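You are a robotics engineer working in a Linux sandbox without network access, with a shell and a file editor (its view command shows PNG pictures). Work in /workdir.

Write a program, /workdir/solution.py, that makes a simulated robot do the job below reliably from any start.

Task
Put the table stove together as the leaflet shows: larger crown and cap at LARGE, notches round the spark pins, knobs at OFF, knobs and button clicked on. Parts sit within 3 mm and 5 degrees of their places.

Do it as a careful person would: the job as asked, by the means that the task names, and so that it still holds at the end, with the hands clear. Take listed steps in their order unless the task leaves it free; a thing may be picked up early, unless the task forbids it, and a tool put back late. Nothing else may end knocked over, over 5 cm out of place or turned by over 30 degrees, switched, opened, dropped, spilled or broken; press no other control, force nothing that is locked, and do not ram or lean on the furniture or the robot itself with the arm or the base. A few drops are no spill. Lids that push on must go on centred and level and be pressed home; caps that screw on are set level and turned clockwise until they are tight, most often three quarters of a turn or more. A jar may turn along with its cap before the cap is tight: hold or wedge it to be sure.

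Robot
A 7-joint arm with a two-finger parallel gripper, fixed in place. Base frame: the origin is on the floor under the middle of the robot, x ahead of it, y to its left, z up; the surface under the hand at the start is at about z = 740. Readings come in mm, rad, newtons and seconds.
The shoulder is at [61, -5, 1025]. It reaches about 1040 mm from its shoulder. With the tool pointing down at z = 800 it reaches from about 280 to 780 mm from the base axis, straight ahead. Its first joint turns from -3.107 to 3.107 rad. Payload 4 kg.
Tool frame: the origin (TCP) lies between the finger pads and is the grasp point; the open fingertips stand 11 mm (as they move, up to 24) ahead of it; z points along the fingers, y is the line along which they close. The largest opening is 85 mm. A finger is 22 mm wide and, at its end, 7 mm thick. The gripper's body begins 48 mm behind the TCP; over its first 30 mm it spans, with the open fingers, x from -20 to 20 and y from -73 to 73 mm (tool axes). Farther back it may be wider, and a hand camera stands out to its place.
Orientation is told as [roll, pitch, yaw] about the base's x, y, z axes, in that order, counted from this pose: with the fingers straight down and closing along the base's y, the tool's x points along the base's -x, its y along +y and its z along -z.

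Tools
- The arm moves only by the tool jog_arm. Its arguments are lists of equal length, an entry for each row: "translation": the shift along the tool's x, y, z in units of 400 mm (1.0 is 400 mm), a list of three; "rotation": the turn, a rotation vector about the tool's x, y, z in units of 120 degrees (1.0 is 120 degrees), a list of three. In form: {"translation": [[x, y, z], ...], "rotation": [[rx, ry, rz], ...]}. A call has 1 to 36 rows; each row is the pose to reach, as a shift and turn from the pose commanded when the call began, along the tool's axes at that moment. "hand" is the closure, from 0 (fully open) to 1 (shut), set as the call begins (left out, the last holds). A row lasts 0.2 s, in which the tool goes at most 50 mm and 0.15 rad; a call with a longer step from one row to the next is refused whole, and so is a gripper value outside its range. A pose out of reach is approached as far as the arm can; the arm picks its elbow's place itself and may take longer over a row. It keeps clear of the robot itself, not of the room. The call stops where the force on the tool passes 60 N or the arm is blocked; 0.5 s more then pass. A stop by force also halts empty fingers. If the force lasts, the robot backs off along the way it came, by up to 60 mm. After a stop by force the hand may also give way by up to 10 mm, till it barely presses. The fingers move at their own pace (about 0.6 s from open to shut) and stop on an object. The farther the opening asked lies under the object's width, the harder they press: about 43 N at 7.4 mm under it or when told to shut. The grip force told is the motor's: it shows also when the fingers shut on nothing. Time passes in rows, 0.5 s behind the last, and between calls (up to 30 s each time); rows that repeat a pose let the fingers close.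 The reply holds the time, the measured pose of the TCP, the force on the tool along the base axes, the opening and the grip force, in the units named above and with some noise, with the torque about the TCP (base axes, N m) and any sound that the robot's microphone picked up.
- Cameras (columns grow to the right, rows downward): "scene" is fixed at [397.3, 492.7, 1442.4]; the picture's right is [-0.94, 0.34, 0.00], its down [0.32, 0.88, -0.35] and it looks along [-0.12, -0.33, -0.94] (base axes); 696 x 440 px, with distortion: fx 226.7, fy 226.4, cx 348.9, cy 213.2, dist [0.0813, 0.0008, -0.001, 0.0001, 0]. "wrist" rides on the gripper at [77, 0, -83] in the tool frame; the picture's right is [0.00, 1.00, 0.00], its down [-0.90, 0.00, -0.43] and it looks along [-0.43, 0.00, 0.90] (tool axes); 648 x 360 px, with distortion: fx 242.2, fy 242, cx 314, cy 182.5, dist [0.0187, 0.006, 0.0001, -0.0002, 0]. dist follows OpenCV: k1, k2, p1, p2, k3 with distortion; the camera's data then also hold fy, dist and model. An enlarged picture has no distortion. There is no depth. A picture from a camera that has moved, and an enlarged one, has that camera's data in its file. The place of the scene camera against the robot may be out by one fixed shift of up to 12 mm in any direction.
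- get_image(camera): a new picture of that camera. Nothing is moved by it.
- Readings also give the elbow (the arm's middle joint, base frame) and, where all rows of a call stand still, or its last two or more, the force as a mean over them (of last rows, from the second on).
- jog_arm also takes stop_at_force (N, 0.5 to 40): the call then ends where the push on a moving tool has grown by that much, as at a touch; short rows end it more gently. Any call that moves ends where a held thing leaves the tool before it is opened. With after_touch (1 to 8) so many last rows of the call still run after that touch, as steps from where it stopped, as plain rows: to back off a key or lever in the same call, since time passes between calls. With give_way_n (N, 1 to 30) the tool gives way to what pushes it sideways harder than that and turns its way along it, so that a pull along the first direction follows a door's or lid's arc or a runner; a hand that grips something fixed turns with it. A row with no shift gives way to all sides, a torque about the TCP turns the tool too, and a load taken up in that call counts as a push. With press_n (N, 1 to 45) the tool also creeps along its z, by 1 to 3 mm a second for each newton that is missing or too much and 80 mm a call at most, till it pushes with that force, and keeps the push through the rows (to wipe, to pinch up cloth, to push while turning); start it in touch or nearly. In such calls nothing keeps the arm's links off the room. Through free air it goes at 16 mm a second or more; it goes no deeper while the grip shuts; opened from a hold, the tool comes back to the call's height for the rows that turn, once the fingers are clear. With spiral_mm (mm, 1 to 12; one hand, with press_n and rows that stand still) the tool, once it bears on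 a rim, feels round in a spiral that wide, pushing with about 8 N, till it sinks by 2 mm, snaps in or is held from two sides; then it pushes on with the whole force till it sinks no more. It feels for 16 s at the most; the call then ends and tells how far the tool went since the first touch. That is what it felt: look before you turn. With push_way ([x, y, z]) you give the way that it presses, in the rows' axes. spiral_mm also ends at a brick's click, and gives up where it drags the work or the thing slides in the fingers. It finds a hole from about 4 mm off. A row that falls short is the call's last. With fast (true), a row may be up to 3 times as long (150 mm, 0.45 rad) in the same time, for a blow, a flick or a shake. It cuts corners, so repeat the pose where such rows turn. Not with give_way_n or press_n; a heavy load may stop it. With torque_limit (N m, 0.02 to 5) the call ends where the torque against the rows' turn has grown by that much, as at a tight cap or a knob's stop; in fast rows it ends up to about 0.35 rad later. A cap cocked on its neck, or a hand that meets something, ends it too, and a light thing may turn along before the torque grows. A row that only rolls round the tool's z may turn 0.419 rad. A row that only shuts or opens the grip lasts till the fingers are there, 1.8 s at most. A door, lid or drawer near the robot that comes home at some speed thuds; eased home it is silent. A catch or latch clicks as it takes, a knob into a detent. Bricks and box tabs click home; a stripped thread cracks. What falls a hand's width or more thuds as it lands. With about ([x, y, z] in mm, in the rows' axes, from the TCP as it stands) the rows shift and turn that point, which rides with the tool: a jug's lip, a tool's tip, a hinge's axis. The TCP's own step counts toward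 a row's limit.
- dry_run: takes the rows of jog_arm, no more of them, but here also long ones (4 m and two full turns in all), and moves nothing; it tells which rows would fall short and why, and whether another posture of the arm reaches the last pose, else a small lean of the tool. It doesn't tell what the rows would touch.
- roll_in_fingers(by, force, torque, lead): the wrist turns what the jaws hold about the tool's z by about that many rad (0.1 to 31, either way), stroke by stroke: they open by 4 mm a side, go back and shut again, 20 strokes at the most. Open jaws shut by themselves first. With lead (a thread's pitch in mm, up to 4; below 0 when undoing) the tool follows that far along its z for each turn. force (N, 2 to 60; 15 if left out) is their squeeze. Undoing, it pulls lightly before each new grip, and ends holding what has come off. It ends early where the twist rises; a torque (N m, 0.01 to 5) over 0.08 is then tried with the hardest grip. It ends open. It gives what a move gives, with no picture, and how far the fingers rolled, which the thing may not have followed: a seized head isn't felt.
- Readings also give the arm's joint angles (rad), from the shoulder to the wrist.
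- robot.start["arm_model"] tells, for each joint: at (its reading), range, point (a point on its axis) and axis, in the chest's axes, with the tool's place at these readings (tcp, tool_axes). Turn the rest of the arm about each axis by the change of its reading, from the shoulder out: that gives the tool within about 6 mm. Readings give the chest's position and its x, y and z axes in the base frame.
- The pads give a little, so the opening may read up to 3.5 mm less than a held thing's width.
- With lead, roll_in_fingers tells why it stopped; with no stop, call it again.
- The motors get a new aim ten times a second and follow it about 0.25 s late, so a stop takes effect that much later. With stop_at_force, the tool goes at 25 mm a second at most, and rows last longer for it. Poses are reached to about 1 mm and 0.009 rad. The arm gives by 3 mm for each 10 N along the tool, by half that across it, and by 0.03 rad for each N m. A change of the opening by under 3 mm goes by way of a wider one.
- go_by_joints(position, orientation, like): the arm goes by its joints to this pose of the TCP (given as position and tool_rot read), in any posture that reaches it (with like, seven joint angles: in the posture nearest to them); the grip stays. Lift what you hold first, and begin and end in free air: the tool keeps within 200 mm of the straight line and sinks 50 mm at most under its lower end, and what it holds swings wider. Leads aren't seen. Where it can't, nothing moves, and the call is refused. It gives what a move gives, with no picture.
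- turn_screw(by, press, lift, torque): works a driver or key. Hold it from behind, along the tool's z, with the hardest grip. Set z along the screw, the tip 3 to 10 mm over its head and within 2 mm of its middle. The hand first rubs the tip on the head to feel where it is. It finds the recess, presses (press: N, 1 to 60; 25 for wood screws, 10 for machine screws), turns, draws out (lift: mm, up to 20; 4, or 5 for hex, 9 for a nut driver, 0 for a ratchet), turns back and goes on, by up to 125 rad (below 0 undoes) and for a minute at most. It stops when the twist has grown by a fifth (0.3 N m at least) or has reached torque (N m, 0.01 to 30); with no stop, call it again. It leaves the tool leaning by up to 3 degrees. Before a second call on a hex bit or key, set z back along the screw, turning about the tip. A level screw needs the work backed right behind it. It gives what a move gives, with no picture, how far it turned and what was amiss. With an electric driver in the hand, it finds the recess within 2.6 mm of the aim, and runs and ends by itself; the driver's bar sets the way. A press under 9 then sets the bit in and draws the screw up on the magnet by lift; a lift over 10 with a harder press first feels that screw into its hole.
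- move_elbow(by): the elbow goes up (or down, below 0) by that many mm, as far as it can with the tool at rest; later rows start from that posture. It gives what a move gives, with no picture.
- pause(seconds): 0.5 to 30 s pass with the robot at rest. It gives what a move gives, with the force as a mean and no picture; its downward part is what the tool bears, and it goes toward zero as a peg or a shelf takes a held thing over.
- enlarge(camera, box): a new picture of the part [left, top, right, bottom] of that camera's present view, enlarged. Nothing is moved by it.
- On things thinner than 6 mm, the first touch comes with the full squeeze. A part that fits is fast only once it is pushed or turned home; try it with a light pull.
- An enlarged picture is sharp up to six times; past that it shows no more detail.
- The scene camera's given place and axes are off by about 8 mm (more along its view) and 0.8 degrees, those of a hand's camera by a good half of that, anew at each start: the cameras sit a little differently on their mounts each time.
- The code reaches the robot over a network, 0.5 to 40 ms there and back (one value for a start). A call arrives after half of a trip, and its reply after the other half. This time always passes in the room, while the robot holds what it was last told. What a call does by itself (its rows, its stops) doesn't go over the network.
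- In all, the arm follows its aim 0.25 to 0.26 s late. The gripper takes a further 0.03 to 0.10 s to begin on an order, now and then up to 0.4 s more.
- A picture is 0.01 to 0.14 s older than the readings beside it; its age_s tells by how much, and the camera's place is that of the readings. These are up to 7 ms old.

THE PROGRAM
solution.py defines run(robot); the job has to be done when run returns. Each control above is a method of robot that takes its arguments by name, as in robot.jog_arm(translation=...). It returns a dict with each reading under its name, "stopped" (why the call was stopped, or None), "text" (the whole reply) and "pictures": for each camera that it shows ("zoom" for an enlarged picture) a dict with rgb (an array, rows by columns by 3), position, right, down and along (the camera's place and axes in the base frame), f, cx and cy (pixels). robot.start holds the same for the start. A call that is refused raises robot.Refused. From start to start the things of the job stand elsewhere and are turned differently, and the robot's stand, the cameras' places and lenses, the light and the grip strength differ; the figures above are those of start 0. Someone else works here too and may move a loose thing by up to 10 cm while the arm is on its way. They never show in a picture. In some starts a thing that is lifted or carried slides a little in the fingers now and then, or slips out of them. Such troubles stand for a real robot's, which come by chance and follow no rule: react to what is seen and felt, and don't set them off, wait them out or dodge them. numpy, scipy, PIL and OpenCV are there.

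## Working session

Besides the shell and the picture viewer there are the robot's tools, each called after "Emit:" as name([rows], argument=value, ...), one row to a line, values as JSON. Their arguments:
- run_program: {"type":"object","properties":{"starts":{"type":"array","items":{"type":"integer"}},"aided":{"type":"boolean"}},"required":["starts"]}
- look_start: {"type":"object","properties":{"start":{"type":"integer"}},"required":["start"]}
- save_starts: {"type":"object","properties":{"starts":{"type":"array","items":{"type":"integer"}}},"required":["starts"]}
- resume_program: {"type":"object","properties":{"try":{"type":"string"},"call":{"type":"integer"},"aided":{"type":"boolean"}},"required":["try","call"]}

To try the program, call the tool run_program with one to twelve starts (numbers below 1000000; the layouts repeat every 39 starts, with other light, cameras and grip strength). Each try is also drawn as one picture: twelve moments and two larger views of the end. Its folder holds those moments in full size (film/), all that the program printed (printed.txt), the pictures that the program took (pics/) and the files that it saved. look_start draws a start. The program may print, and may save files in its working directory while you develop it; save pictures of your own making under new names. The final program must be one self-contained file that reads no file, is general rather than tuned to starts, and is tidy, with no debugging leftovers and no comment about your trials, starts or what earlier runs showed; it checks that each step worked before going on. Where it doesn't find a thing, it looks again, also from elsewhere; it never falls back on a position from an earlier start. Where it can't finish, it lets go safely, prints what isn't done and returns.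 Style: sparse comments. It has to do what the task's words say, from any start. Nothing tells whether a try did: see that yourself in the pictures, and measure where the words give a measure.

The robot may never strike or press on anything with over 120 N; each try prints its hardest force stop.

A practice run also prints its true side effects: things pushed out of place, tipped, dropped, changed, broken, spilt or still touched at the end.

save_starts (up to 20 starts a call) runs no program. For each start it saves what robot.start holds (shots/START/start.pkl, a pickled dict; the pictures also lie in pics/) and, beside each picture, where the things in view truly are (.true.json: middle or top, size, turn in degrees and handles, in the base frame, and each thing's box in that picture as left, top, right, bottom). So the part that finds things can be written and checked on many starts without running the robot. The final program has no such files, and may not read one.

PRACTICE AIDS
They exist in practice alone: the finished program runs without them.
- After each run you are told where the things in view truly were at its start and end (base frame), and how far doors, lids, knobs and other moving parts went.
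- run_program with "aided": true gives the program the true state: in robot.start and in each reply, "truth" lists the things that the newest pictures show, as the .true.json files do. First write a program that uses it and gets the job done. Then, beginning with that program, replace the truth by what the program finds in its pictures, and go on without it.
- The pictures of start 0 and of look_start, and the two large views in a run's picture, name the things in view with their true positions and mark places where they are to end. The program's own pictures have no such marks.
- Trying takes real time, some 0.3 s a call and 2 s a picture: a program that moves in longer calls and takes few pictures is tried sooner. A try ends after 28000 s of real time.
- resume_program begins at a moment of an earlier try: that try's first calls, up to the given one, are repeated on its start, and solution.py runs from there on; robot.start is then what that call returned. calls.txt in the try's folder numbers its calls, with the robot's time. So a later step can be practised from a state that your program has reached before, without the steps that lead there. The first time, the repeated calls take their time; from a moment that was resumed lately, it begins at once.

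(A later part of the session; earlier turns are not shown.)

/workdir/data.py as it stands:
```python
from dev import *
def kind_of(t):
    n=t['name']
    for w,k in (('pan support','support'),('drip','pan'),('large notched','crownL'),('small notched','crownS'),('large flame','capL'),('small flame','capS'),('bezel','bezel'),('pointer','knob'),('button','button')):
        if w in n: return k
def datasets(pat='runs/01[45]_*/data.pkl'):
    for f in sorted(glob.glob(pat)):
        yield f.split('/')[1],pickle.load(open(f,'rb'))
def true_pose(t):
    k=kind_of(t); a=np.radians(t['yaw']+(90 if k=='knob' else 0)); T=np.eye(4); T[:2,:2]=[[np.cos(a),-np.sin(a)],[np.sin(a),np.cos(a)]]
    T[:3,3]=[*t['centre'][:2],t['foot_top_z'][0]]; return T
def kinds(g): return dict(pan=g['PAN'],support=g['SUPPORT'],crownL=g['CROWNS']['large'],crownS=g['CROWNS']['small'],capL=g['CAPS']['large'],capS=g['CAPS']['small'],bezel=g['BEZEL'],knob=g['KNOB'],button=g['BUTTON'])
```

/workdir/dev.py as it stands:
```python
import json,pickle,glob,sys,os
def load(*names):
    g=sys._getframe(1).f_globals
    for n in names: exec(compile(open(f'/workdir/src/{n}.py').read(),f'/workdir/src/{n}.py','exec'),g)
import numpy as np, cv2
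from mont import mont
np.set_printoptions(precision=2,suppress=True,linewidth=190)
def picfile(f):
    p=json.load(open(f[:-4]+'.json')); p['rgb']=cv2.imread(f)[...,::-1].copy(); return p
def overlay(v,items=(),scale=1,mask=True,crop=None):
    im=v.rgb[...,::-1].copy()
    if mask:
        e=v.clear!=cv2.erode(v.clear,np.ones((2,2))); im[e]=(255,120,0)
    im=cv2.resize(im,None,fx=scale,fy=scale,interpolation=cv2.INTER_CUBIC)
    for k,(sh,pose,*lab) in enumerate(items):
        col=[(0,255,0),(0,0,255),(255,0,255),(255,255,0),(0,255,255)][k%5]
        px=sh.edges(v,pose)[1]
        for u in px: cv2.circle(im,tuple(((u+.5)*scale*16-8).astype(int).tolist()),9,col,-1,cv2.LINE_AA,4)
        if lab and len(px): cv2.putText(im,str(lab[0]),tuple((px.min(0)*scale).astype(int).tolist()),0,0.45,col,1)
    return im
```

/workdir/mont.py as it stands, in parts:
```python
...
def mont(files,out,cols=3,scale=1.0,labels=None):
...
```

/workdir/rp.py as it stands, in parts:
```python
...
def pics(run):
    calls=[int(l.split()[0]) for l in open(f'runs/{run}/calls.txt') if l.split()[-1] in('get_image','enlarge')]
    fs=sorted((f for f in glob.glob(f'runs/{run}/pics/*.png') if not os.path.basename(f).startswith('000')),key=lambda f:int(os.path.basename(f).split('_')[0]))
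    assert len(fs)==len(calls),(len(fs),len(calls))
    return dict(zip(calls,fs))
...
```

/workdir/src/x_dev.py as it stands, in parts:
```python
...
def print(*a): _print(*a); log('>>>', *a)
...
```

Emit:
run_program(starts=[176,177,178,179,180,181,182,183,184,185,186,187])

```text
start 176: the program ran to its end; ended at 580 s after 412 calls; force stops 0; side effects: none; picture: runs/044_start176/film.png
truly, at the start (base frame, mm): table stove middle [413.0, 315.0, 780.0], turned -47.0 degrees; drip pan middle [34.0, 546.0, 751.0], turned -44.0 degrees; large notched crown middle [319.0, 709.0, 750.0], turned -30.0 degrees; large flame cap middle [223.0, 544.0, 750.0], turned -45.0 degrees; square pan support middle [151.0, 684.0, 767.0], turned -45.0 degrees; knob bezel middle [166.0, 477.0, 753.0], turned -45.0 degrees; drip pan middle [668.0, -92.0, 751.0], turned -45.0 degrees; small notched crown middle [761.0, 276.0, 750.0], turned 101.0 degrees; small flame cap middle [639.0, 123.0, 750.0], turned -45.0 degrees; square pan support middle [779.0, 51.0, 767.0], turned -45.0 degrees; knob bezel middle [572.0, 66.0, 753.0], turned -45.0 degrees; pointer knob middle [118.0, 429.0, 756.0], turned -75.0 degrees; pointer knob middle [509.0, 12.0, 756.0], turned 20.0 degrees; spark button middle [567.0, -22.0, 751.0], turned 26.0 degrees; small burner tray middle [688.0, 34.0, 745.0], turned -45.0 degrees
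truly, at the end (base frame, mm): table stove middle [413.0, 315.0, 780.0], turned -47.0 degrees; drip pan middle [352.0, 408.0, 802.0], turned -43.0 degrees; large notched crown middle [351.0, 408.0, 813.0], turned -136.0 degrees; large flame cap middle [352.0, 408.0, 825.0], turned -92.0 degrees; square pan support middle [352.0, 408.0, 818.0], turned -47.0 degrees; knob bezel middle [259.0, 321.0, 797.0], turned -121.0 degrees; drip pan middle [502.0, 248.0, 802.0], turned -41.0 degrees; small notched crown middle [503.0, 248.0, 813.0], turned -136.0 degrees; small flame cap middle [503.0, 247.0, 825.0], turned -1.0 degrees; square pan support middle [503.0, 249.0, 818.0], turned -47.0 degrees; knob bezel middle [410.0, 161.0, 797.0], turned 46.0 degrees; pointer knob middle [259.0, 322.0, 813.0], turned -47.0 degrees; pointer knob middle [410.0, 162.0, 813.0], turned -46.0 degrees; spark button middle [335.0, 242.0, 805.0], turned 27.0 degrees; stove leaflet middle [591.0, 511.0, 873.0], turned -46.0 degrees
Trying again: the large crown does not sit right.
Trying again: the small crown does not sit right.
Trying again: the knob is not between the fingers.
The stove is put together.

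start 177: the program ran to its end; ended at 474 s after 344 calls; force stops 0; side effects: none; picture: runs/044_start177/film.png
truly, at the start (base frame, mm): table stove middle [460.0, 130.0, 780.0], turned -90.0 degrees; drip pan middle [361.0, 529.0, 751.0], turned -21.0 degrees; large notched crown middle [733.0, 439.0, 750.0], turned 59.0 degrees; large flame cap middle [574.0, 434.0, 750.0], turned 104.0 degrees; square pan support middle [541.0, 577.0, 767.0], turned -90.0 degrees; knob bezel middle [405.0, 420.0, 753.0], turned -90.0 degrees; drip pan middle [352.0, -333.0, 751.0], turned -90.0 degrees; small notched crown middle [658.0, -131.0, 750.0], turned 87.0 degrees; small flame cap middle [473.0, -137.0, 750.0], turned -169.0 degrees; square pan support middle [548.0, -301.0, 767.0], turned 84.0 degrees; knob bezel middle [397.0, -153.0, 753.0], turned -90.0 degrees; pointer knob middle [337.0, 420.0, 756.0], turned -120.0 degrees; pointer knob middle [301.0, -159.0, 756.0], turned 112.0 degrees; spark button middle [375.0, -208.0, 751.0], turned 47.0 degrees; stove leaflet middle [773.0, 140.0, 873.0], turned -91.0 degrees; small burner tray middle [456.0, -258.0, 745.0], turned -90.0 degrees
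truly, at the end (base frame, mm): table stove middle [460.0, 130.0, 780.0], turned -90.0 degrees; drip pan middle [480.0, 241.0, 802.0], turned -62.0 degrees; large notched crown middle [480.0, 241.0, 813.0], turned -180.0 degrees; large flame cap middle [479.0, 240.0, 825.0], turned 75.0 degrees; square pan support middle [480.0, 241.0, 818.0], turned -90.0 degrees; knob bezel middle [353.0, 241.0, 797.0], turned -50.0 degrees; drip pan middle [480.0, 21.0, 802.0], turned 49.0 degrees; small notched crown middle [480.0, 21.0, 813.0], turned -180.0 degrees; small flame cap middle [479.0, 21.0, 825.0], turned -80.0 degrees; square pan support middle [480.0, 21.0, 818.0], turned 90.0 degrees; knob bezel middle [353.0, 21.0, 797.0], turned -30.0 degrees; pointer knob middle [353.0, 240.0, 813.0], turned -90.0 degrees; pointer knob middle [353.0, 20.0, 813.0], turned -90.0 degrees; spark button middle [353.0, 130.0, 805.0], turned 98.0 degrees; stove leaflet middle [773.0, 140.0, 873.0], turned -91.0 degrees
The stove is put together.

start 178: the program ran to its end; ended at 496 s after 355 calls; force stops 0; side effects: none; picture: runs/044_start178/film.png
truly, at the start (base frame, mm): table stove middle [297.0, 484.0, 780.0], turned -46.0 degrees; drip pan middle [-134.0, 715.0, 751.0], turned -45.0 degrees; large notched crown middle [242.0, 821.0, 750.0], turned 39.0 degrees; large flame cap middle [82.0, 686.0, 750.0], turned -45.0 degrees; square pan support middle [10.0, 826.0, 767.0], turned -45.0 degrees; knob bezel middle [25.0, 619.0, 753.0], turned -45.0 degrees; drip pan middle [546.0, 65.0, 751.0], turned 86.0 degrees; small notched crown middle [560.0, 355.0, 754.0], turned 162.0 degrees; small flame cap middle [502.0, 266.0, 750.0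], turned -45.0 degrees; square pan support middle [702.0, 304.0, 766.0], turned 133.0 degrees; knob bezel middle [435.0, 209.0, 753.0], turned -45.0 degrees; pointer knob middle [-23.0, 668.0, 756.0], turned 5.0 degrees; pointer knob middle [347.0, 101.0, 752.0], turned 45.0 degrees; spark button middle [472.0, 158.0, 751.0], turned -12.0 degrees
truly, at the end (base frame, mm): table stove middle [297.0, 484.0, 780.0], turned -46.0 degrees; drip pan middle [234.0, 577.0, 802.0], turned -141.0 degrees; large notched crown middle [234.0, 577.0, 813.0], turned -136.0 degrees; large flame cap middle [234.0, 578.0, 825.0], turned -71.0 degrees; square pan support middle [233.0, 577.0, 818.0], turned -136.0 degrees; knob bezel middle [144.0, 488.0, 797.0], turned -3.0 degrees; drip pan middle [389.0, 420.0, 802.0], turned 119.0 degrees; small notched crown middle [388.0, 419.0, 813.0], turned -136.0 degrees; small flame cap middle [387.0, 419.0, 825.0], turned 10.0 degrees; square pan support middle [388.0, 420.0, 818.0], turned 135.0 degrees; knob bezel middle [298.0, 331.0, 797.0], turned 31.0 degrees; pointer knob middle [144.0, 487.0, 813.0], turned -45.0 degrees; pointer knob middle [298.0, 330.0, 813.0], turned -45.0 degrees; spark button middle [221.0, 409.0, 805.0], turned 31.0 degrees; stove leaflet middle [497.0, 671.0, 873.0], turned -42.0 degrees
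The stove is put together.

start 179: the program ran to its end; ended at 477 s after 348 calls; force stops 0; side effects: none; picture: runs/044_start179/film.png
truly, at the start (base frame, mm): table stove middle [432.0, 27.0, 780.0], turned -90.0 degrees; drip pan middle [380.0, 492.0, 751.0], turned -89.0 degrees; large notched crown middle [606.0, 321.0, 754.0], turned 146.0 degrees; large flame cap middle [514.0, 320.0, 750.0], turned -89.0 degrees; square pan support middle [560.0, 471.0, 767.0], turned -89.0 degrees; knob bezel middle [426.0, 312.0, 753.0], turned -89.0 degrees; drip pan middle [361.0, -440.0, 751.0], turned -90.0 degrees; small notched crown middle [676.0, -272.0, 750.0], turned 77.0 degrees; small flame cap middle [567.0, -284.0, 750.0], turned 88.0 degrees; square pan support middle [541.0, -417.0, 767.0], turned -90.0 degrees; knob bezel middle [405.0, -260.0, 753.0], turned -90.0 degrees; pointer knob middle [270.0, 302.0, 752.0], turned 29.0 degrees; pointer knob middle [344.0, -277.0, 756.0], turned 145.0 degrees; spark button middle [327.0, -334.0, 751.0], turned 145.0 degrees; large burner tray middle [485.0, 418.0, 745.0], turned -89.0 degrees
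truly, at the end (base frame, mm): table stove middle [432.0, 27.0, 780.0], turned -90.0 degrees; drip pan middle [452.0, 137.0, 802.0], turned -140.0 degrees; large notched crown middle [452.0, 137.0, 813.0], turned 180.0 degrees; large flame cap middle [453.0, 138.0, 825.0], turned 170.0 degrees; square pan support middle [452.0, 137.0, 818.0], turned -90.0 degrees; knob bezel middle [325.0, 137.0, 797.0], turned -150.0 degrees; drip pan middle [451.0, -82.0, 802.0], turned 59.0 degrees; small notched crown middle [453.0, -83.0, 813.0], turned -179.0 degrees; small flame cap middle [452.0, -83.0, 825.0], turned 169.0 degrees; square pan support middle [452.0, -82.0, 818.0], turned -90.0 degrees; knob bezel middle [325.0, -83.0, 797.0], turned -20.0 degrees; pointer knob middle [325.0, 137.0, 813.0], turned -90.0 degrees; pointer knob middle [325.0, -83.0, 813.0], turned -90.0 degrees; spark button middle [325.0, 27.0, 805.0], turned -177.0 degrees; stove leaflet middle [735.0, 21.0, 873.0], turned -91.0 degrees
The stove is put together.

start 180: the program ran to its end; ended at 570 s after 389 calls; force stops 0; side effects: none; picture: runs/044_start180/film.png
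truly, at the start (base frame, mm): table stove middle [585.0, 129.0, 780.0], turned -89.0 degrees; drip pan middle [461.0, 600.0, 751.0], turned -90.0 degrees; large notched crown middle [720.0, 437.0, 754.0], turned -151.0 degrees; large flame cap middle [611.0, 408.0, 750.0], turned -111.0 degrees; square pan support middle [638.0, 631.0, 766.0], turned 95.0 degrees; knob bezel middle [505.0, 420.0, 753.0], turned -90.0 degrees; drip pan middle [474.0, -336.0, 751.0], turned -75.0 degrees; small notched crown middle [699.0, -148.0, 754.0], turned 66.0 degrees; small flame cap middle [585.0, -147.0, 750.0], turned -118.0 degrees; square pan support middle [641.0, -317.0, 767.0], turned -90.0 degrees; knob bezel middle [505.0, -160.0, 753.0], turned -90.0 degrees; pointer knob middle [444.0, 484.0, 756.0], turned -167.0 degrees; pointer knob middle [446.0, -134.0, 756.0], turned -123.0 degrees; spark button middle [404.0, -191.0, 751.0], turned -67.0 degrees; stove leaflet middle [909.0, 95.0, 873.0], turned -93.0 degrees; small burner tray middle [565.0, -265.0, 745.0], turned -90.0 degrees
truly, at the end (base frame, mm): table stove middle [585.0, 129.0, 780.0], turned -89.0 degrees; drip pan middle [604.0, 239.0, 802.0], turned 170.0 degrees; large notched crown middle [603.0, 240.0, 813.0], turned -179.0 degrees; large flame cap middle [604.0, 239.0, 825.0], turned -169.0 degrees; square pan support middle [603.0, 239.0, 818.0], turned -179.0 degrees; knob bezel middle [475.0, 237.0, 797.0], turned -148.0 degrees; drip pan middle [607.0, 19.0, 802.0], turned -42.0 degrees; small notched crown middle [608.0, 19.0, 813.0], turned -179.0 degrees; small flame cap middle [609.0, 19.0, 825.0], turned -27.0 degrees; square pan support middle [608.0, 20.0, 818.0], turned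 -89.0 degrees; knob bezel middle [480.0, 17.0, 797.0], turned -27.0 degrees; pointer knob middle [476.0, 237.0, 813.0], turned -88.0 degrees; pointer knob middle [480.0, 17.0, 813.0], turned -89.0 degrees; spark button middle [478.0, 127.0, 805.0], turned 17.0 degrees; stove leaflet middle [909.0, 95.0, 873.0], turned -93.0 degrees
Trying again: the small crown is not where it was seen.
The stove is put together.

start 181: the program ran to its end; ended at 498 s after 368 calls; force stops 0; side effects: none; picture: runs/044_start181/film.png
truly, at the start (base frame, mm): table stove middle [413.0, -24.0, 780.0], turned -92.0 degrees; drip pan middle [320.0, 443.0, 751.0], turned -89.0 degrees; large notched crown middle [547.0, 251.0, 754.0], turned -4.0 degrees; large flame cap middle [453.0, 260.0, 750.0], turned -129.0 degrees; square pan support middle [500.0, 424.0, 767.0], turned -89.0 degrees; knob bezel middle [367.0, 264.0, 753.0], turned -89.0 degrees; drip pan middle [311.0, -490.0, 751.0], turned -90.0 degrees; small notched crown middle [576.0, -296.0, 754.0], turned -2.0 degrees; small flame cap middle [419.0, -319.0, 750.0], turned 176.0 degrees; square pan support middle [503.0, -524.0, 766.0], turned -83.0 degrees; knob bezel middle [355.0, -310.0, 753.0], turned -90.0 degrees; pointer knob middle [278.0, 269.0, 756.0], turned -62.0 degrees; pointer knob middle [316.0, -370.0, 756.0], turned 147.0 degrees; spark button middle [256.0, -400.0, 751.0], turned 23.0 degrees; small burner tray middle [415.0, -415.0, 745.0], turned -90.0 degrees
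truly, at the end (base frame, mm): table stove middle [413.0, -24.0, 780.0], turned -92.0 degrees; drip pan middle [436.0, 85.0, 802.0], turned -133.0 degrees; large notched crown middle [436.0, 85.0, 813.0], turned 177.0 degrees; large flame cap middle [436.0, 84.0, 825.0], turned 158.0 degrees; square pan support middle [436.0, 86.0, 818.0], turned -92.0 degrees; knob bezel middle [302.0, -130.0, 797.0], turned 80.0 degrees; drip pan middle [428.0, -134.0, 802.0], turned 31.0 degrees; small notched crown middle [428.0, -135.0, 813.0], turned 178.0 degrees; small flame cap middle [428.0, -135.0, 825.0], turned -146.0 degrees; square pan support middle [428.0, -135.0, 818.0], turned -2.0 degrees; knob bezel middle [310.0, 89.0, 797.0], turned -23.0 degrees; pointer knob middle [310.0, 90.0, 813.0], turned -92.0 degrees; pointer knob middle [302.0, -130.0, 813.0], turned -92.0 degrees; spark button middle [306.0, -20.0, 805.0], turned 17.0 degrees; stove leaflet middle [733.0, -72.0, 873.0], turned -93.0 degrees
Trying again: the arm was stopped on its way: stopped in row 2: the held thing left the tool; the commanded pose is now the measured one.
The stove is put together.

start 182: the program ran to its end; ended at 521 s after 381 calls; force stops 0; side effects: none; picture: runs/044_start182/film.png
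truly, at the start (base frame, mm): table stove middle [402.0, 370.0, 780.0], turned -45.0 degrees; drip pan middle [60.0, 609.0, 751.0], turned 41.0 degrees; large notched crown middle [368.0, 762.0, 750.0], turned 59.0 degrees; large flame cap middle [244.0, 636.0, 750.0], turned 156.0 degrees; square pan support middle [151.0, 755.0, 767.0], turned -45.0 degrees; knob bezel middle [166.0, 548.0, 753.0], turned -45.0 degrees; drip pan middle [672.0, -21.0, 751.0], turned -45.0 degrees; small notched crown middle [751.0, 347.0, 750.0], turned -20.0 degrees; small flame cap middle [681.0, 260.0, 750.0], turned -64.0 degrees; square pan support middle [783.0, 123.0, 767.0], turned -45.0 degrees; knob bezel middle [576.0, 138.0, 753.0], turned -45.0 degrees; pointer knob middle [103.0, 496.0, 756.0], turned 8.0 degrees; pointer knob middle [509.0, 75.0, 756.0], turned -106.0 degrees; spark button middle [620.0, 101.0, 751.0], turned 46.0 degrees; small burner tray middle [693.0, 106.0, 745.0], turned -45.0 degrees; stove leaflet middle [609.0, 621.0, 873.0], turned -42.0 degrees
truly, at the end (base frame, mm): table stove middle [402.0, 370.0, 780.0], turned -45.0 degrees; drip pan middle [339.0, 462.0, 802.0], turned 25.0 degrees; large notched crown middle [339.0, 463.0, 813.0], turned -135.0 degrees; large flame cap middle [340.0, 463.0, 825.0], turned 111.0 degrees; square pan support middle [339.0, 462.0, 818.0], turned -45.0 degrees; knob bezel middle [248.0, 374.0, 797.0], turned -111.0 degrees; drip pan middle [492.0, 305.0, 802.0], turned -8.0 degrees; small notched crown middle [494.0, 306.0, 813.0], turned -136.0 degrees; small flame cap middle [494.0, 306.0, 825.0], turned 9.0 degrees; square pan support middle [493.0, 307.0, 818.0], turned -45.0 degrees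; knob bezel middle [403.0, 216.0, 797.0], turned -41.0 degrees; pointer knob middle [248.0, 374.0, 813.0], turned -45.0 degrees; pointer knob middle [403.0, 217.0, 813.0], turned -45.0 degrees; spark button middle [325.0, 295.0, 805.0], turned 112.0 degrees; stove leaflet middle [609.0, 621.0, 873.0], turned -42.0 degrees
Trying again: the large crown does not sit right.
Trying again: the arm was stopped on its way: stopped in row 2: the held thing left the tool; the commanded pose is now the measured one.
The stove is put together.

start 183: the program ran to its end; ended at 462 s after 346 calls; force stops 0; side effects: none; picture: runs/044_start183/film.png
truly, at the start (base frame, mm): table stove middle [397.0, 438.0, 780.0], turned -45.0 degrees; drip pan middle [-21.0, 667.0, 751.0], turned -98.0 degrees; large notched crown middle [285.0, 734.0, 754.0], turned 95.0 degrees; large flame cap middle [188.0, 651.0, 750.0], turned -45.0 degrees; square pan support middle [116.0, 791.0, 767.0], turned -45.0 degrees; knob bezel middle [131.0, 583.0, 753.0], turned -45.0 degrees; drip pan middle [637.0, 15.0, 751.0], turned -45.0 degrees; small notched crown middle [651.0, 298.0, 754.0], turned -70.0 degrees; small flame cap middle [608.0, 231.0, 750.0], turned -45.0 degrees; square pan support middle [748.0, 158.0, 767.0], turned -45.0 degrees; knob bezel middle [541.0, 173.0, 753.0], turned -45.0 degrees; pointer knob middle [93.0, 448.0, 752.0], turned -93.0 degrees; pointer knob middle [331.0, 209.0, 752.0], turned -146.0 degrees; spark button middle [458.0, 52.0, 747.0], turned -146.0 degrees; large burner tray middle [99.0, 700.0, 745.0], turned -45.0 degrees; stove leaflet middle [579.0, 644.0, 873.0], turned -44.0 degrees
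truly, at the end (base frame, mm): table stove middle [397.0, 438.0, 780.0], turned -45.0 degrees; drip pan middle [333.0, 530.0, 802.0], turned -93.0 degrees; large notched crown middle [333.0, 530.0, 813.0], turned -135.0 degrees; large flame cap middle [334.0, 530.0, 825.0], turned -81.0 degrees; square pan support middle [333.0, 531.0, 818.0], turned -45.0 degrees; knob bezel middle [243.0, 441.0, 797.0], turned -22.0 degrees; drip pan middle [489.0, 374.0, 802.0], turned 31.0 degrees; small notched crown middle [489.0, 375.0, 813.0], turned -135.0 degrees; small flame cap middle [489.0, 375.0, 825.0], turned 10.0 degrees; square pan support middle [489.0, 376.0, 818.0], turned -45.0 degrees; knob bezel middle [399.0, 285.0, 797.0], turned 0.0 degrees; pointer knob middle [243.0, 440.0, 813.0], turned -45.0 degrees; pointer knob middle [399.0, 285.0, 813.0], turned -45.0 degrees; spark button middle [321.0, 363.0, 805.0], turned -109.0 degrees; stove leaflet middle [579.0, 644.0, 873.0], turned -44.0 degrees
The stove is put together.

start 184: the program ran to its end; ended at 470 s after 344 calls; force stops 0; side effects: none; picture: runs/044_start184/film.png
truly, at the start (base frame, mm): table stove middle [452.0, 75.0, 780.0], turned -91.0 degrees; drip pan middle [361.0, 550.0, 751.0], turned -90.0 degrees; large notched crown middle [689.0, 370.0, 750.0], turned 11.0 degrees; large flame cap middle [499.0, 406.0, 750.0], turned -163.0 degrees; square pan support middle [532.0, 569.0, 766.0], turned 11.0 degrees; knob bezel middle [405.0, 370.0, 753.0], turned -90.0 degrees; drip pan middle [361.0, -390.0, 751.0], turned -90.0 degrees; small notched crown middle [667.0, -201.0, 750.0], turned -157.0 degrees; small flame cap middle [528.0,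 -199.0, 750.0], turned -175.0 degrees; square pan support middle [541.0, -367.0, 767.0], turned -90.0 degrees; knob bezel middle [405.0, -210.0, 753.0], turned -90.0 degrees; pointer knob middle [357.0, 449.0, 756.0], turned -27.0 degrees; pointer knob middle [314.0, -185.0, 756.0], turned 113.0 degrees; spark button middle [367.0, -303.0, 751.0], turned -145.0 degrees; small burner tray middle [465.0, -315.0, 745.0], turned -90.0 degrees
truly, at the end (base frame, mm): table stove middle [452.0, 75.0, 780.0], turned -91.0 degrees; drip pan middle [474.0, 184.0, 802.0], turned -133.0 degrees; large notched crown middle [474.0, 184.0, 813.0], turned 179.0 degrees; large flame cap middle [474.0, 184.0, 825.0], turned 177.0 degrees; square pan support middle [474.0, 185.0, 818.0], turned -1.0 degrees; knob bezel middle [347.0, 186.0, 797.0], turned -151.0 degrees; drip pan middle [470.0, -36.0, 802.0], turned -39.0 degrees; small notched crown middle [470.0, -36.0, 813.0], turned 179.0 degrees; small flame cap middle [470.0, -36.0, 825.0], turned -94.0 degrees; square pan support middle [471.0, -36.0, 818.0], turned -91.0 degrees; knob bezel middle [343.0, -34.0, 797.0], turned -101.0 degrees; pointer knob middle [347.0, 187.0, 813.0], turned -91.0 degrees; pointer knob middle [343.0, -33.0, 813.0], turned -90.0 degrees; spark button middle [345.0, 77.0, 805.0], turned -86.0 degrees; stove leaflet middle [772.0, 81.0, 873.0], turned -86.0 degrees
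The stove is put together.

start 185: the program ran to its end; ended at 927 s after 570 calls; force stops 0; side effects: none; picture: runs/044_start185/film.png
truly, at the start (base frame, mm): table stove middle [375.0, 354.0, 780.0], turned -46.0 degrees; drip pan middle [-28.0, 609.0, 751.0], turned -45.0 degrees; large notched crown middle [253.0, 645.0, 754.0], turned -170.0 degrees; large flame cap middle [188.0, 580.0, 750.0], turned -45.0 degrees; square pan support middle [116.0, 720.0, 767.0], turned -45.0 degrees; knob bezel middle [131.0, 513.0, 753.0], turned -45.0 degrees; drip pan middle [637.0, -56.0, 751.0], turned -45.0 degrees; small notched crown middle [673.0, 225.0, 754.0], turned -100.0 degrees; small flame cap middle [608.0, 160.0, 750.0], turned -45.0 degrees; square pan support middle [774.0, 65.0, 766.0], turned -51.0 degrees; knob bezel middle [541.0, 103.0, 753.0], turned -45.0 degrees; pointer knob middle [64.0, 386.0, 752.0], turned 115.0 degrees; pointer knob middle [450.0, 0.0, 752.0], turned 27.0 degrees; spark button middle [529.0, -16.0, 751.0], turned 106.0 degrees; small burner tray middle [658.0, 71.0, 745.0], turned -45.0 degrees
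truly, at the end (base frame, mm): table stove middle [375.0, 354.0, 780.0], turned -46.0 degrees; drip pan middle [314.0, 447.0, 802.0], turned -111.0 degrees; large notched crown middle [314.0, 447.0, 813.0], turned -136.0 degrees; large flame cap middle [315.0, 448.0, 825.0], turned -81.0 degrees; square pan support middle [314.0, 447.0, 818.0], turned -46.0 degrees; knob bezel middle [222.0, 359.0, 797.0], turned -70.0 degrees; drip pan middle [467.0, 289.0, 802.0], turned -2.0 degrees; small notched crown middle [467.0, 289.0, 813.0], turned -136.0 degrees; small flame cap middle [468.0, 288.0, 825.0], turned 0.0 degrees; square pan support middle [467.0, 289.0, 818.0], turned -46.0 degrees; knob bezel middle [376.0, 201.0, 797.0], turned -1.0 degrees; pointer knob middle [222.0, 359.0, 813.0], turned -45.0 degrees; pointer knob middle [375.0, 201.0, 813.0], turned -45.0 degrees; spark button middle [298.0, 280.0, 805.0], turned 109.0 degrees; stove leaflet middle [544.0, 642.0, 873.0], turned -46.0 degrees
The stove is put together.

start 186: the program ran to its end; ended at 885 s after 552 calls; force stops 0; side effects: none; picture: runs/044_start186/film.png
truly, at the start (base frame, mm): table stove middle [445.0, 36.0, 780.0], turned -88.0 degrees; drip pan middle [298.0, 515.0, 751.0], turned -104.0 degrees; large notched crown middle [535.0, 327.0, 754.0], turned 145.0 degrees; large flame cap middle [443.0, 327.0, 750.0], turned -90.0 degrees; square pan support middle [491.0, 477.0, 767.0], turned -90.0 degrees; knob bezel middle [355.0, 320.0, 753.0], turned -90.0 degrees; drip pan middle [311.0, -440.0, 751.0], turned -90.0 degrees; small notched crown middle [574.0, -242.0, 754.0], turned 133.0 degrees; small flame cap middle [443.0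, -267.0, 750.0], turned -90.0 degrees; square pan support middle [491.0, -417.0, 767.0], turned -90.0 degrees; knob bezel middle [355.0, -260.0, 753.0], turned -90.0 degrees; pointer knob middle [217.0, 388.0, 752.0], turned -177.0 degrees; pointer knob middle [232.0, -193.0, 752.0], turned 72.0 degrees; spark button middle [285.0, -321.0, 751.0], turned 178.0 degrees; small burner tray middle [415.0, -365.0, 745.0], turned -90.0 degrees; stove leaflet middle [724.0, 29.0, 873.0], turned -91.0 degrees
truly, at the end (base frame, mm): table stove middle [445.0, 36.0, 780.0], turned -88.0 degrees; drip pan middle [463.0, 147.0, 802.0], turned 168.0 degrees; large notched crown middle [461.0, 146.0, 813.0], turned -178.0 degrees; large flame cap middle [462.0, 146.0, 825.0], turned -127.0 degrees; square pan support middle [462.0, 145.0, 818.0], turned -88.0 degrees; knob bezel middle [335.0, 142.0, 797.0], turned -148.0 degrees; drip pan middle [469.0, -72.0, 802.0], turned -57.0 degrees; small notched crown middle [468.0, -73.0, 813.0], turned -178.0 degrees; small flame cap middle [467.0, -74.0, 825.0], turned -46.0 degrees; square pan support middle [469.0, -73.0, 818.0], turned -88.0 degrees; knob bezel middle [341.0, -77.0, 797.0], turned -59.0 degrees; pointer knob middle [335.0, 142.0, 813.0], turned -88.0 degrees; pointer knob middle [342.0, -78.0, 813.0], turned -88.0 degrees; spark button middle [338.0, 32.0, 805.0], turned -127.0 degrees; stove leaflet middle [724.0, 29.0, 873.0], turned -91.0 degrees
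Trying again: the drip pan is not between the fingers.
The stove is put together.

start 187: the program ran to its end; ended at 636 s after 463 calls; force stops 0; side effects: none; picture: runs/044_start187/film.png
truly, at the start (base frame, mm): table stove middle [375.0, 417.0, 780.0], turned -45.0 degrees; drip pan middle [3.0, 656.0, 751.0], turned 31.0 degrees; large notched crown middle [264.0, 684.0, 754.0], turned 136.0 degrees; large flame cap middle [188.0, 651.0, 750.0], turned -45.0 degrees; square pan support middle [116.0, 791.0, 767.0], turned -45.0 degrees; knob bezel middle [131.0, 583.0, 753.0], turned -45.0 degrees; drip pan middle [637.0, 15.0, 751.0], turned -45.0 degrees; small notched crown middle [711.0, 374.0, 750.0], turned 87.0 degrees; small flame cap middle [672.0, 258.0, 750.0], turned -21.0 degrees; square pan support middle [804.0, 125.0, 766.0], turned 130.0 degrees; knob bezel middle [541.0, 173.0, 753.0], turned -45.0 degrees; pointer knob middle [11.0, 509.0, 752.0], turned -52.0 degrees; pointer knob middle [511.0, 71.0, 756.0], turned -57.0 degrees; spark button middle [595.0, 131.0, 751.0], turned 140.0 degrees; small burner tray middle [657.0, 141.0, 745.0], turned -45.0 degrees
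truly, at the end (base frame, mm): table stove middle [375.0, 417.0, 780.0], turned -45.0 degrees; drip pan middle [310.0, 510.0, 802.0], turned 26.0 degrees; large notched crown middle [310.0, 509.0, 813.0], turned -135.0 degrees; large flame cap middle [311.0, 510.0, 825.0], turned -100.0 degrees; square pan support middle [311.0, 509.0, 818.0], turned -45.0 degrees; knob bezel middle [221.0, 419.0, 797.0], turned -80.0 degrees; drip pan middle [466.0, 353.0, 802.0], turned -1.0 degrees; small notched crown middle [466.0, 354.0, 813.0], turned -135.0 degrees; small flame cap middle [465.0, 354.0, 825.0], turned 44.0 degrees; square pan support middle [466.0, 353.0, 818.0], turned -135.0 degrees; knob bezel middle [376.0, 263.0, 797.0], turned 29.0 degrees; pointer knob middle [221.0, 419.0, 813.0], turned -45.0 degrees; pointer knob middle [377.0, 264.0, 813.0], turned -45.0 degrees; spark button middle [299.0, 342.0, 805.0], turned -177.0 degrees; stove leaflet middle [573.0, 624.0, 873.0], turned -51.0 degrees
Trying again: the arm was stopped on its way: stopped in row 2: the held thing left the tool; the commanded pose is now the measured one.
Trying again: the small crown does not sit right.
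Trying again: the arm was stopped on its way: stopped in row 7: the held thing left the tool; the commanded pose is now the measured one.
Trying again: the small cap slipped out of the fingers.
Trying again: the small cap is not between the fingers.
The stove is put together.
```

```bash
cd /workdir && ls runs/044_start185 && ls runs/044_start185/pics | wc -l && head -5 runs/044_start185/calls.txt && cat runs/044_start185/printed.txt; cat rp.py | head -60
```

```text
calls.txt
film
film.png
pics
printed.txt
solution.py
472
1 0.0 s get_image
2 7.7 s go_by_joints
3 7.7 s get_image
4 10.0 s jog_arm
5 10.0 s get_image
The stove is put together.
"""replay helpers: pictures of a run by call number"""
from data import *
import re
load('a_arm','b_view','c_stove','d_parts','e_world')
K={k.name:k for k in KINDS}
def pics(run):
    calls=[int(l.split()[0]) for l in open(f'runs/{run}/calls.txt') if l.split()[-1] in('get_image','enlarge')]
    fs=sorted((f for f in glob.glob(f'runs/{run}/pics/*.png') if not os.path.basename(f).startswith('000')),key=lambda f:int(os.path.basename(f).split('_')[0]))
    assert len(fs)==len(calls),(len(fs),len(calls))
    return dict(zip(calls,fs))
def view(f,opening=85,mount=np.zeros(6)):
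    p=picfile(f); v=View(p,mount,np.eye(4),opening)
    it=shift(77,0,-83); it[:3,:3]=np.array([[0,1,0],[-.9026,0,-.4305],[-.4305,0,.9026]]).T
    return View(p,mount,v.given@np.linalg.inv(it),opening)
def entries(run,who,name):
    for l in open(f'runs/{run}/log.txt'):
        m=re.match(r'(\d+) (\S+) (.*) score (\S+) .*\] \[(.*)\] lean (\S+) TRUE d=\[(.*)\]',l)
        if m and m[2]==who and m[3]==name:
            yield int(m[1]),float(m[4]),np.array(m[5].split(),float),np.array(m[7].split(),float)
def mount_of(run):
    f=f'runs/{run}/mount.npy'
    if not os.path.exists(f):
        P=pics(run); cs=sorted(P); vs=[view(P[c]) for c in cs[1:9]]
        middle=SHOULDER*[1,1,0]+carry(turn(z=.45),[470,0,794.6])
        st=stove_from_rings(ring_places(vs[0],middle))[0]
        m,st=calibrate(vs[1:],st); np.save(f,np.r_[m,st.ravel()])
    return np.load(f)[:6]
def all_entries(run):
    for l in open(f'runs/{run}/log.txt'):
        m=re.match(r'(\d+) (\S+) (.*) score (\S+) .*\] \[(.*)\] lean (\S+) TRUE d=\[(.*)\]',l)
        if m: yield int(m[1]),m[2],m[3],float(m[4]),np.array(m[5].split(),float),np.array(m[7].split(),float)
```

View /workdir/runs/044_start185/film.png

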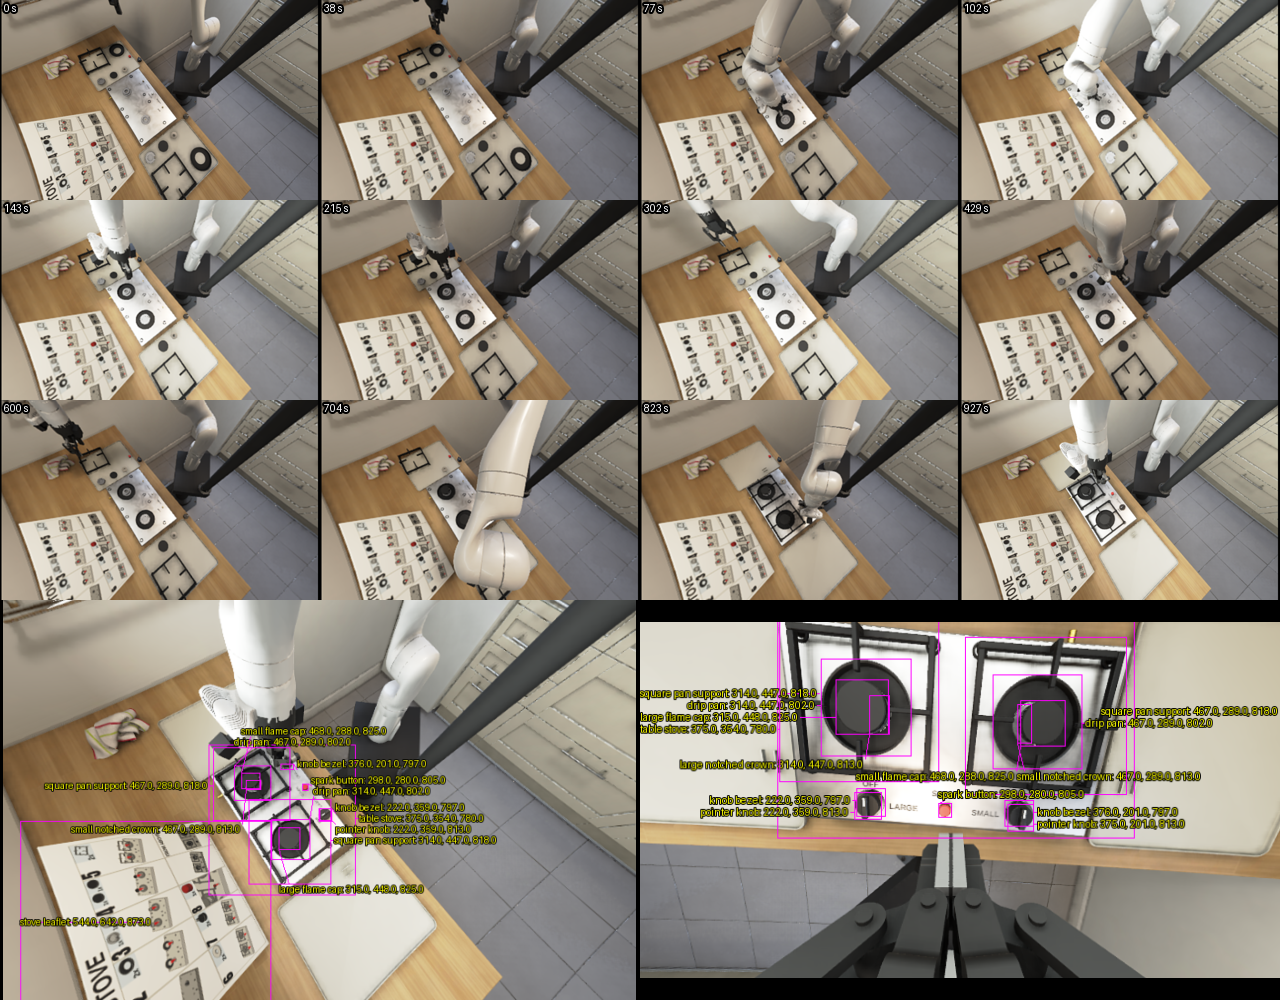

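```bash
cd /workdir && cat data.py mont.py | head -60; awk '$2>100 && $2<640' runs/044_start185/calls.txt | awk '{printf "%s:%s:%s ", $1,$2,substr($4,1,3)}' | fold -w 200
```

```text
from dev import *
def kind_of(t):
    n=t['name']
    for w,k in (('pan support','support'),('drip','pan'),('large notched','crownL'),('small notched','crownS'),('large flame','capL'),('small flame','capS'),('bezel','bezel'),('pointer','knob'),('button','button')):
        if w in n: return k
def datasets(pat='runs/01[45]_*/data.pkl'):
    for f in sorted(glob.glob(pat)):
        yield f.split('/')[1],pickle.load(open(f,'rb'))
def true_pose(t):
    k=kind_of(t); a=np.radians(t['yaw']+(90 if k=='knob' else 0)); T=np.eye(4); T[:2,:2]=[[np.cos(a),-np.sin(a)],[np.sin(a),np.cos(a)]]
    T[:3,3]=[*t['centre'][:2],t['foot_top_z'][0]]; return T
def kinds(g): return dict(pan=g['PAN'],support=g['SUPPORT'],crownL=g['CROWNS']['large'],crownS=g['CROWNS']['small'],capL=g['CAPS']['large'],capS=g['CAPS']['small'],bezel=g['BEZEL'],knob=g['KNOB'],button=g['BUTTON'])
import sys,cv2,numpy as np
def mont(files,out,cols=3,scale=1.0,labels=None):
    ims=[cv2.imread(f) if isinstance(f,str) else f for f in files]
    ims=[cv2.resize(i,None,fx=scale,fy=scale,interpolation=cv2.INTER_CUBIC if scale>1 else cv2.INTER_AREA) for i in ims]
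    h=max(i.shape[0] for i in ims); w=max(i.shape[1] for i in ims)
    rows=(len(ims)+cols-1)//cols
    M=np.zeros((rows*h,cols*w,3),np.uint8)
    for k,i in enumerate(ims):
        if i.ndim==2: i=cv2.cvtColor(i,cv2.COLOR_GRAY2BGR)
        y,x=k//cols*h,k%cols*w
        M[y:y+i.shape[0],x:x+i.shape[1]]=i
        if labels: cv2.putText(M,str(labels[k]),(x+4,y+16),0,0.5,(0,255,255),1)
    cv2.imwrite(out,M)
if __name__=='__main__':
    mont(sys.argv[4:],sys.argv[1],int(sys.argv[2]),float(sys.argv[3]),[f.split('/')[-1][:-4] for f in sys.argv[4:]])
80:100.8:jog 81:102.3:jog 82:103.4:jog 83:103.4:enl 84:106.2:jog 85:106.2:enl 86:108.1:jog 87:111.5:jog 88:111.5:enl 89:112.4:jog 90:115.1:jog 91:116.6:jog 92:116.6:enl 93:117.5:jog 94:118.5:jog 95:12
0.5:jog 96:121.4:jog 97:121.4:enl 98:122.3:jog 99:125.0:jog 100:126.5:jog 101:127.8:jog 102:127.8:enl 103:130.2:jog 104:130.2:get 105:134.3:enl 106:135.6:enl 107:136.8:enl 108:138.1:enl 109:139.3:enl 
110:140.7:enl 111:141.9:enl 112:143.2:enl 113:146.1:jog 114:146.1:enl 115:149.1:jog 116:149.1:enl 117:153.4:jog 118:154.3:jog 119:154.3:enl 120:160.2:jog 121:160.2:enl 122:163.2:jog 123:163.2:enl 124:
167.4:jog 125:168.3:jog 126:168.4:enl 127:174.7:jog 128:174.7:enl 129:177.7:jog 130:177.7:enl 131:181.9:jog 132:182.9:jog 133:182.9:enl 134:190.5:jog 135:190.5:enl 136:193.5:jog 137:193.5:enl 138:197.
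8:jog 139:198.7:jog 140:198.7:enl 141:204.6:jog 142:204.6:get 143:206.0:enl 144:206.1:enl 145:208.9:enl 146:210.3:enl 147:211.6:enl 148:212.9:enl 149:214.2:enl 150:215.5:enl 151:216.8:enl 152:219.2:jo
g 153:219.2:enl 154:222.2:jog 155:222.2:enl 156:226.4:jog 157:227.4:jog 158:227.4:enl 159:233.5:jog 160:233.5:enl 161:236.6:jog 162:236.6:enl 163:240.8:jog 164:241.7:jog 165:241.8:enl 166:249.4:jog 16
7:249.4:enl 168:252.4:jog 169:252.4:enl 170:256.6:jog 171:257.6:jog 172:257.6:enl 173:264.1:jog 174:264.1:get 175:268.2:enl 176:269.5:enl 177:270.8:enl 178:272.4:enl 179:274.6:enl 180:277.7:jog 181:27
7.7:enl 182:280.8:jog 183:280.8:enl 184:285.1:jog 185:286.0:jog 186:286.1:enl 187:294.3:jog 188:294.3:enl 189:297.2:jog 190:297.2:enl 191:301.5:jog 192:302.6:jog 193:302.6:enl 194:310.9:jog 195:310.9:
enl 196:314.0:jog 197:314.1:enl 198:318.4:jog 199:319.4:jog 200:319.4:enl 201:328.7:jog 202:328.7:enl 203:331.8:jog 204:331.8:enl 205:336.5:jog 206:337.4:jog 207:337.4:enl 208:344.9:jog 209:344.9:get 
210:350.1:enl 211:352.0:enl 212:353.7:enl 213:355.4:enl 214:357.0:enl 215:358.8:enl 216:360.4:enl 217:364.2:jog 218:364.2:enl 219:367.3:jog 220:367.3:enl 221:371.6:jog 222:372.5:jog 223:372.5:enl 224:
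380.5:jog 225:380.5:enl 226:383.6:jog 227:383.6:enl 228:388.0:jog 229:388.9:jog 230:388.9:enl 231:396.9:jog 232:396.9:enl 233:400.0:jog 234:400.0:enl 235:404.3:jog 236:405.2:jog 237:405.2:enl 238:414.
2:jog 239:414.2:enl 240:417.4:jog 241:417.4:enl 242:421.6:jog 243:422.5:jog 244:422.5:enl 245:429.4:jog 246:429.4:get 247:430.7:enl 248:433.3:enl 249:434.6:enl 250:435.8:enl 251:437.3:enl 252:439.4:en
l 253:441.3:enl 254:443.1:enl 255:445.2:enl 256:448.2:jog 257:448.2:enl 258:451.0:jog 259:451.0:enl 260:455.3:jog 261:456.2:jog 262:456.2:enl 263:462.7:jog 264:462.7:enl 265:465.5:jog 266:465.5:enl 26
7:469.8:jog 268:470.8:jog 269:470.8:enl 270:480.0:jog 271:481.5:jog 272:481.5:enl 273:484.3:jog 274:484.4:enl 275:488.4:jog 276:489.5:jog 277:489.5:enl 278:495.8:jog 279:495.8:enl 280:498.7:jog 281:49
8.7:enl 282:502.8:jog 283:503.9:jog 284:503.9:enl 285:511.3:jog 286:511.3:get 287:515.7:enl 288:517.6:enl 289:518.9:enl 290:520.9:enl 291:522.8:enl 292:524.8:enl 293:526.7:enl 294:528.1:enl 295:531.1:
jog 296:531.1:enl 297:534.2:jog 298:534.2:enl 299:538.5:jog 300:539.4:jog 301:539.4:enl 302:546.4:jog 303:546.4:enl 304:549.4:jog 305:549.4:enl 306:553.8:jog 307:554.7:jog 308:554.7:enl 309:561.9:jog 
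310:561.9:enl 311:565.0:jog 312:565.0:enl 313:569.4:jog 314:570.3:jog 315:570.3:enl 316:578.7:jog 317:578.7:get 318:583.5:enl 319:584.8:enl 320:586.0:enl 321:589.4:jog 322:589.4:get 323:591.0:enl 324:
594.3:enl 325:596.2:enl 326:598.0:enl 327:599.9:enl 328:603.0:jog 329:603.0:enl 330:606.1:jog 331:606.1:enl 332:610.3:jog 333:611.2:jog 334:611.2:enl 335:616.2:jog 336:620.5:jog 337:621.6:jog 338:621.
6:enl 339:622.6:jog 340:625.1:jog 341:626.8:jog 342:626.8:enl 343:627.8:jog 344:628.7:jog 345:630.9:jog 346:631.8:jog 347:631.8:enl 348:632.7:jog 349:635.8:jog 350:637.3:jog 351:638.4:jog 352:638.4:en
l 
```

```bash
cd /workdir && cat > t73.py <<'E'
from rp import *
from mont import mont
run='044_start185'; P=pics(run)
cs=[c for c in sorted(P) if c<50]+[104,142,174,209,317,318,319,320,322,323,324,325,326,327,329,331,334,338]
cs=[c for c in cs if c>=18]
print([(c,P[c].split('/')[-1]) for c in cs])
mont([P[c] for c in cs],'v/a.png',6,0.4,cs)
E
python3 t73.py
```

```text
[(19, '024_wrist.png'), (20, '025_zoom.png'), (21, '026_zoom.png'), (22, '027_zoom.png'), (23, '028_zoom.png'), (24, '029_zoom.png'), (26, '031_wrist.png'), (27, '032_zoom.png'), (28, '034_zoom.png'), (29, '035_zoom.png'), (31, '037_wrist.png'), (32, '038_zoom.png'), (34, '041_wrist.png'), (35, '042_zoom.png'), (36, '043_zoom.png'), (37, '044_zoom.png'), (38, '045_zoom.png'), (39, '046_zoom.png'), (40, '047_zoom.png'), (42, '049_wrist.png'), (43, '050_zoom.png'), (44, '052_zoom.png'), (46, '055_zoom.png'), (49, '058_zoom.png'), (104, '124_wrist.png'), (142, '169_wrist.png'), (174, '205_wrist.png'), (209, '245_wrist.png'), (317, '362_wrist.png'), (318, '363_zoom.png'), (319, '364_zoom.png'), (320, '365_zoom.png'), (322, '367_wrist.png'), (323, '368_zoom.png'), (324, '369_zoom.png'), (325, '370_zoom.png'), (326,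 '371_zoom.png'), (327, '372_zoom.png'), (329, '375_zoom.png'), (331, '377_zoom.png'), (334, '380_zoom.png'), (338, '384_zoom.png')]
```

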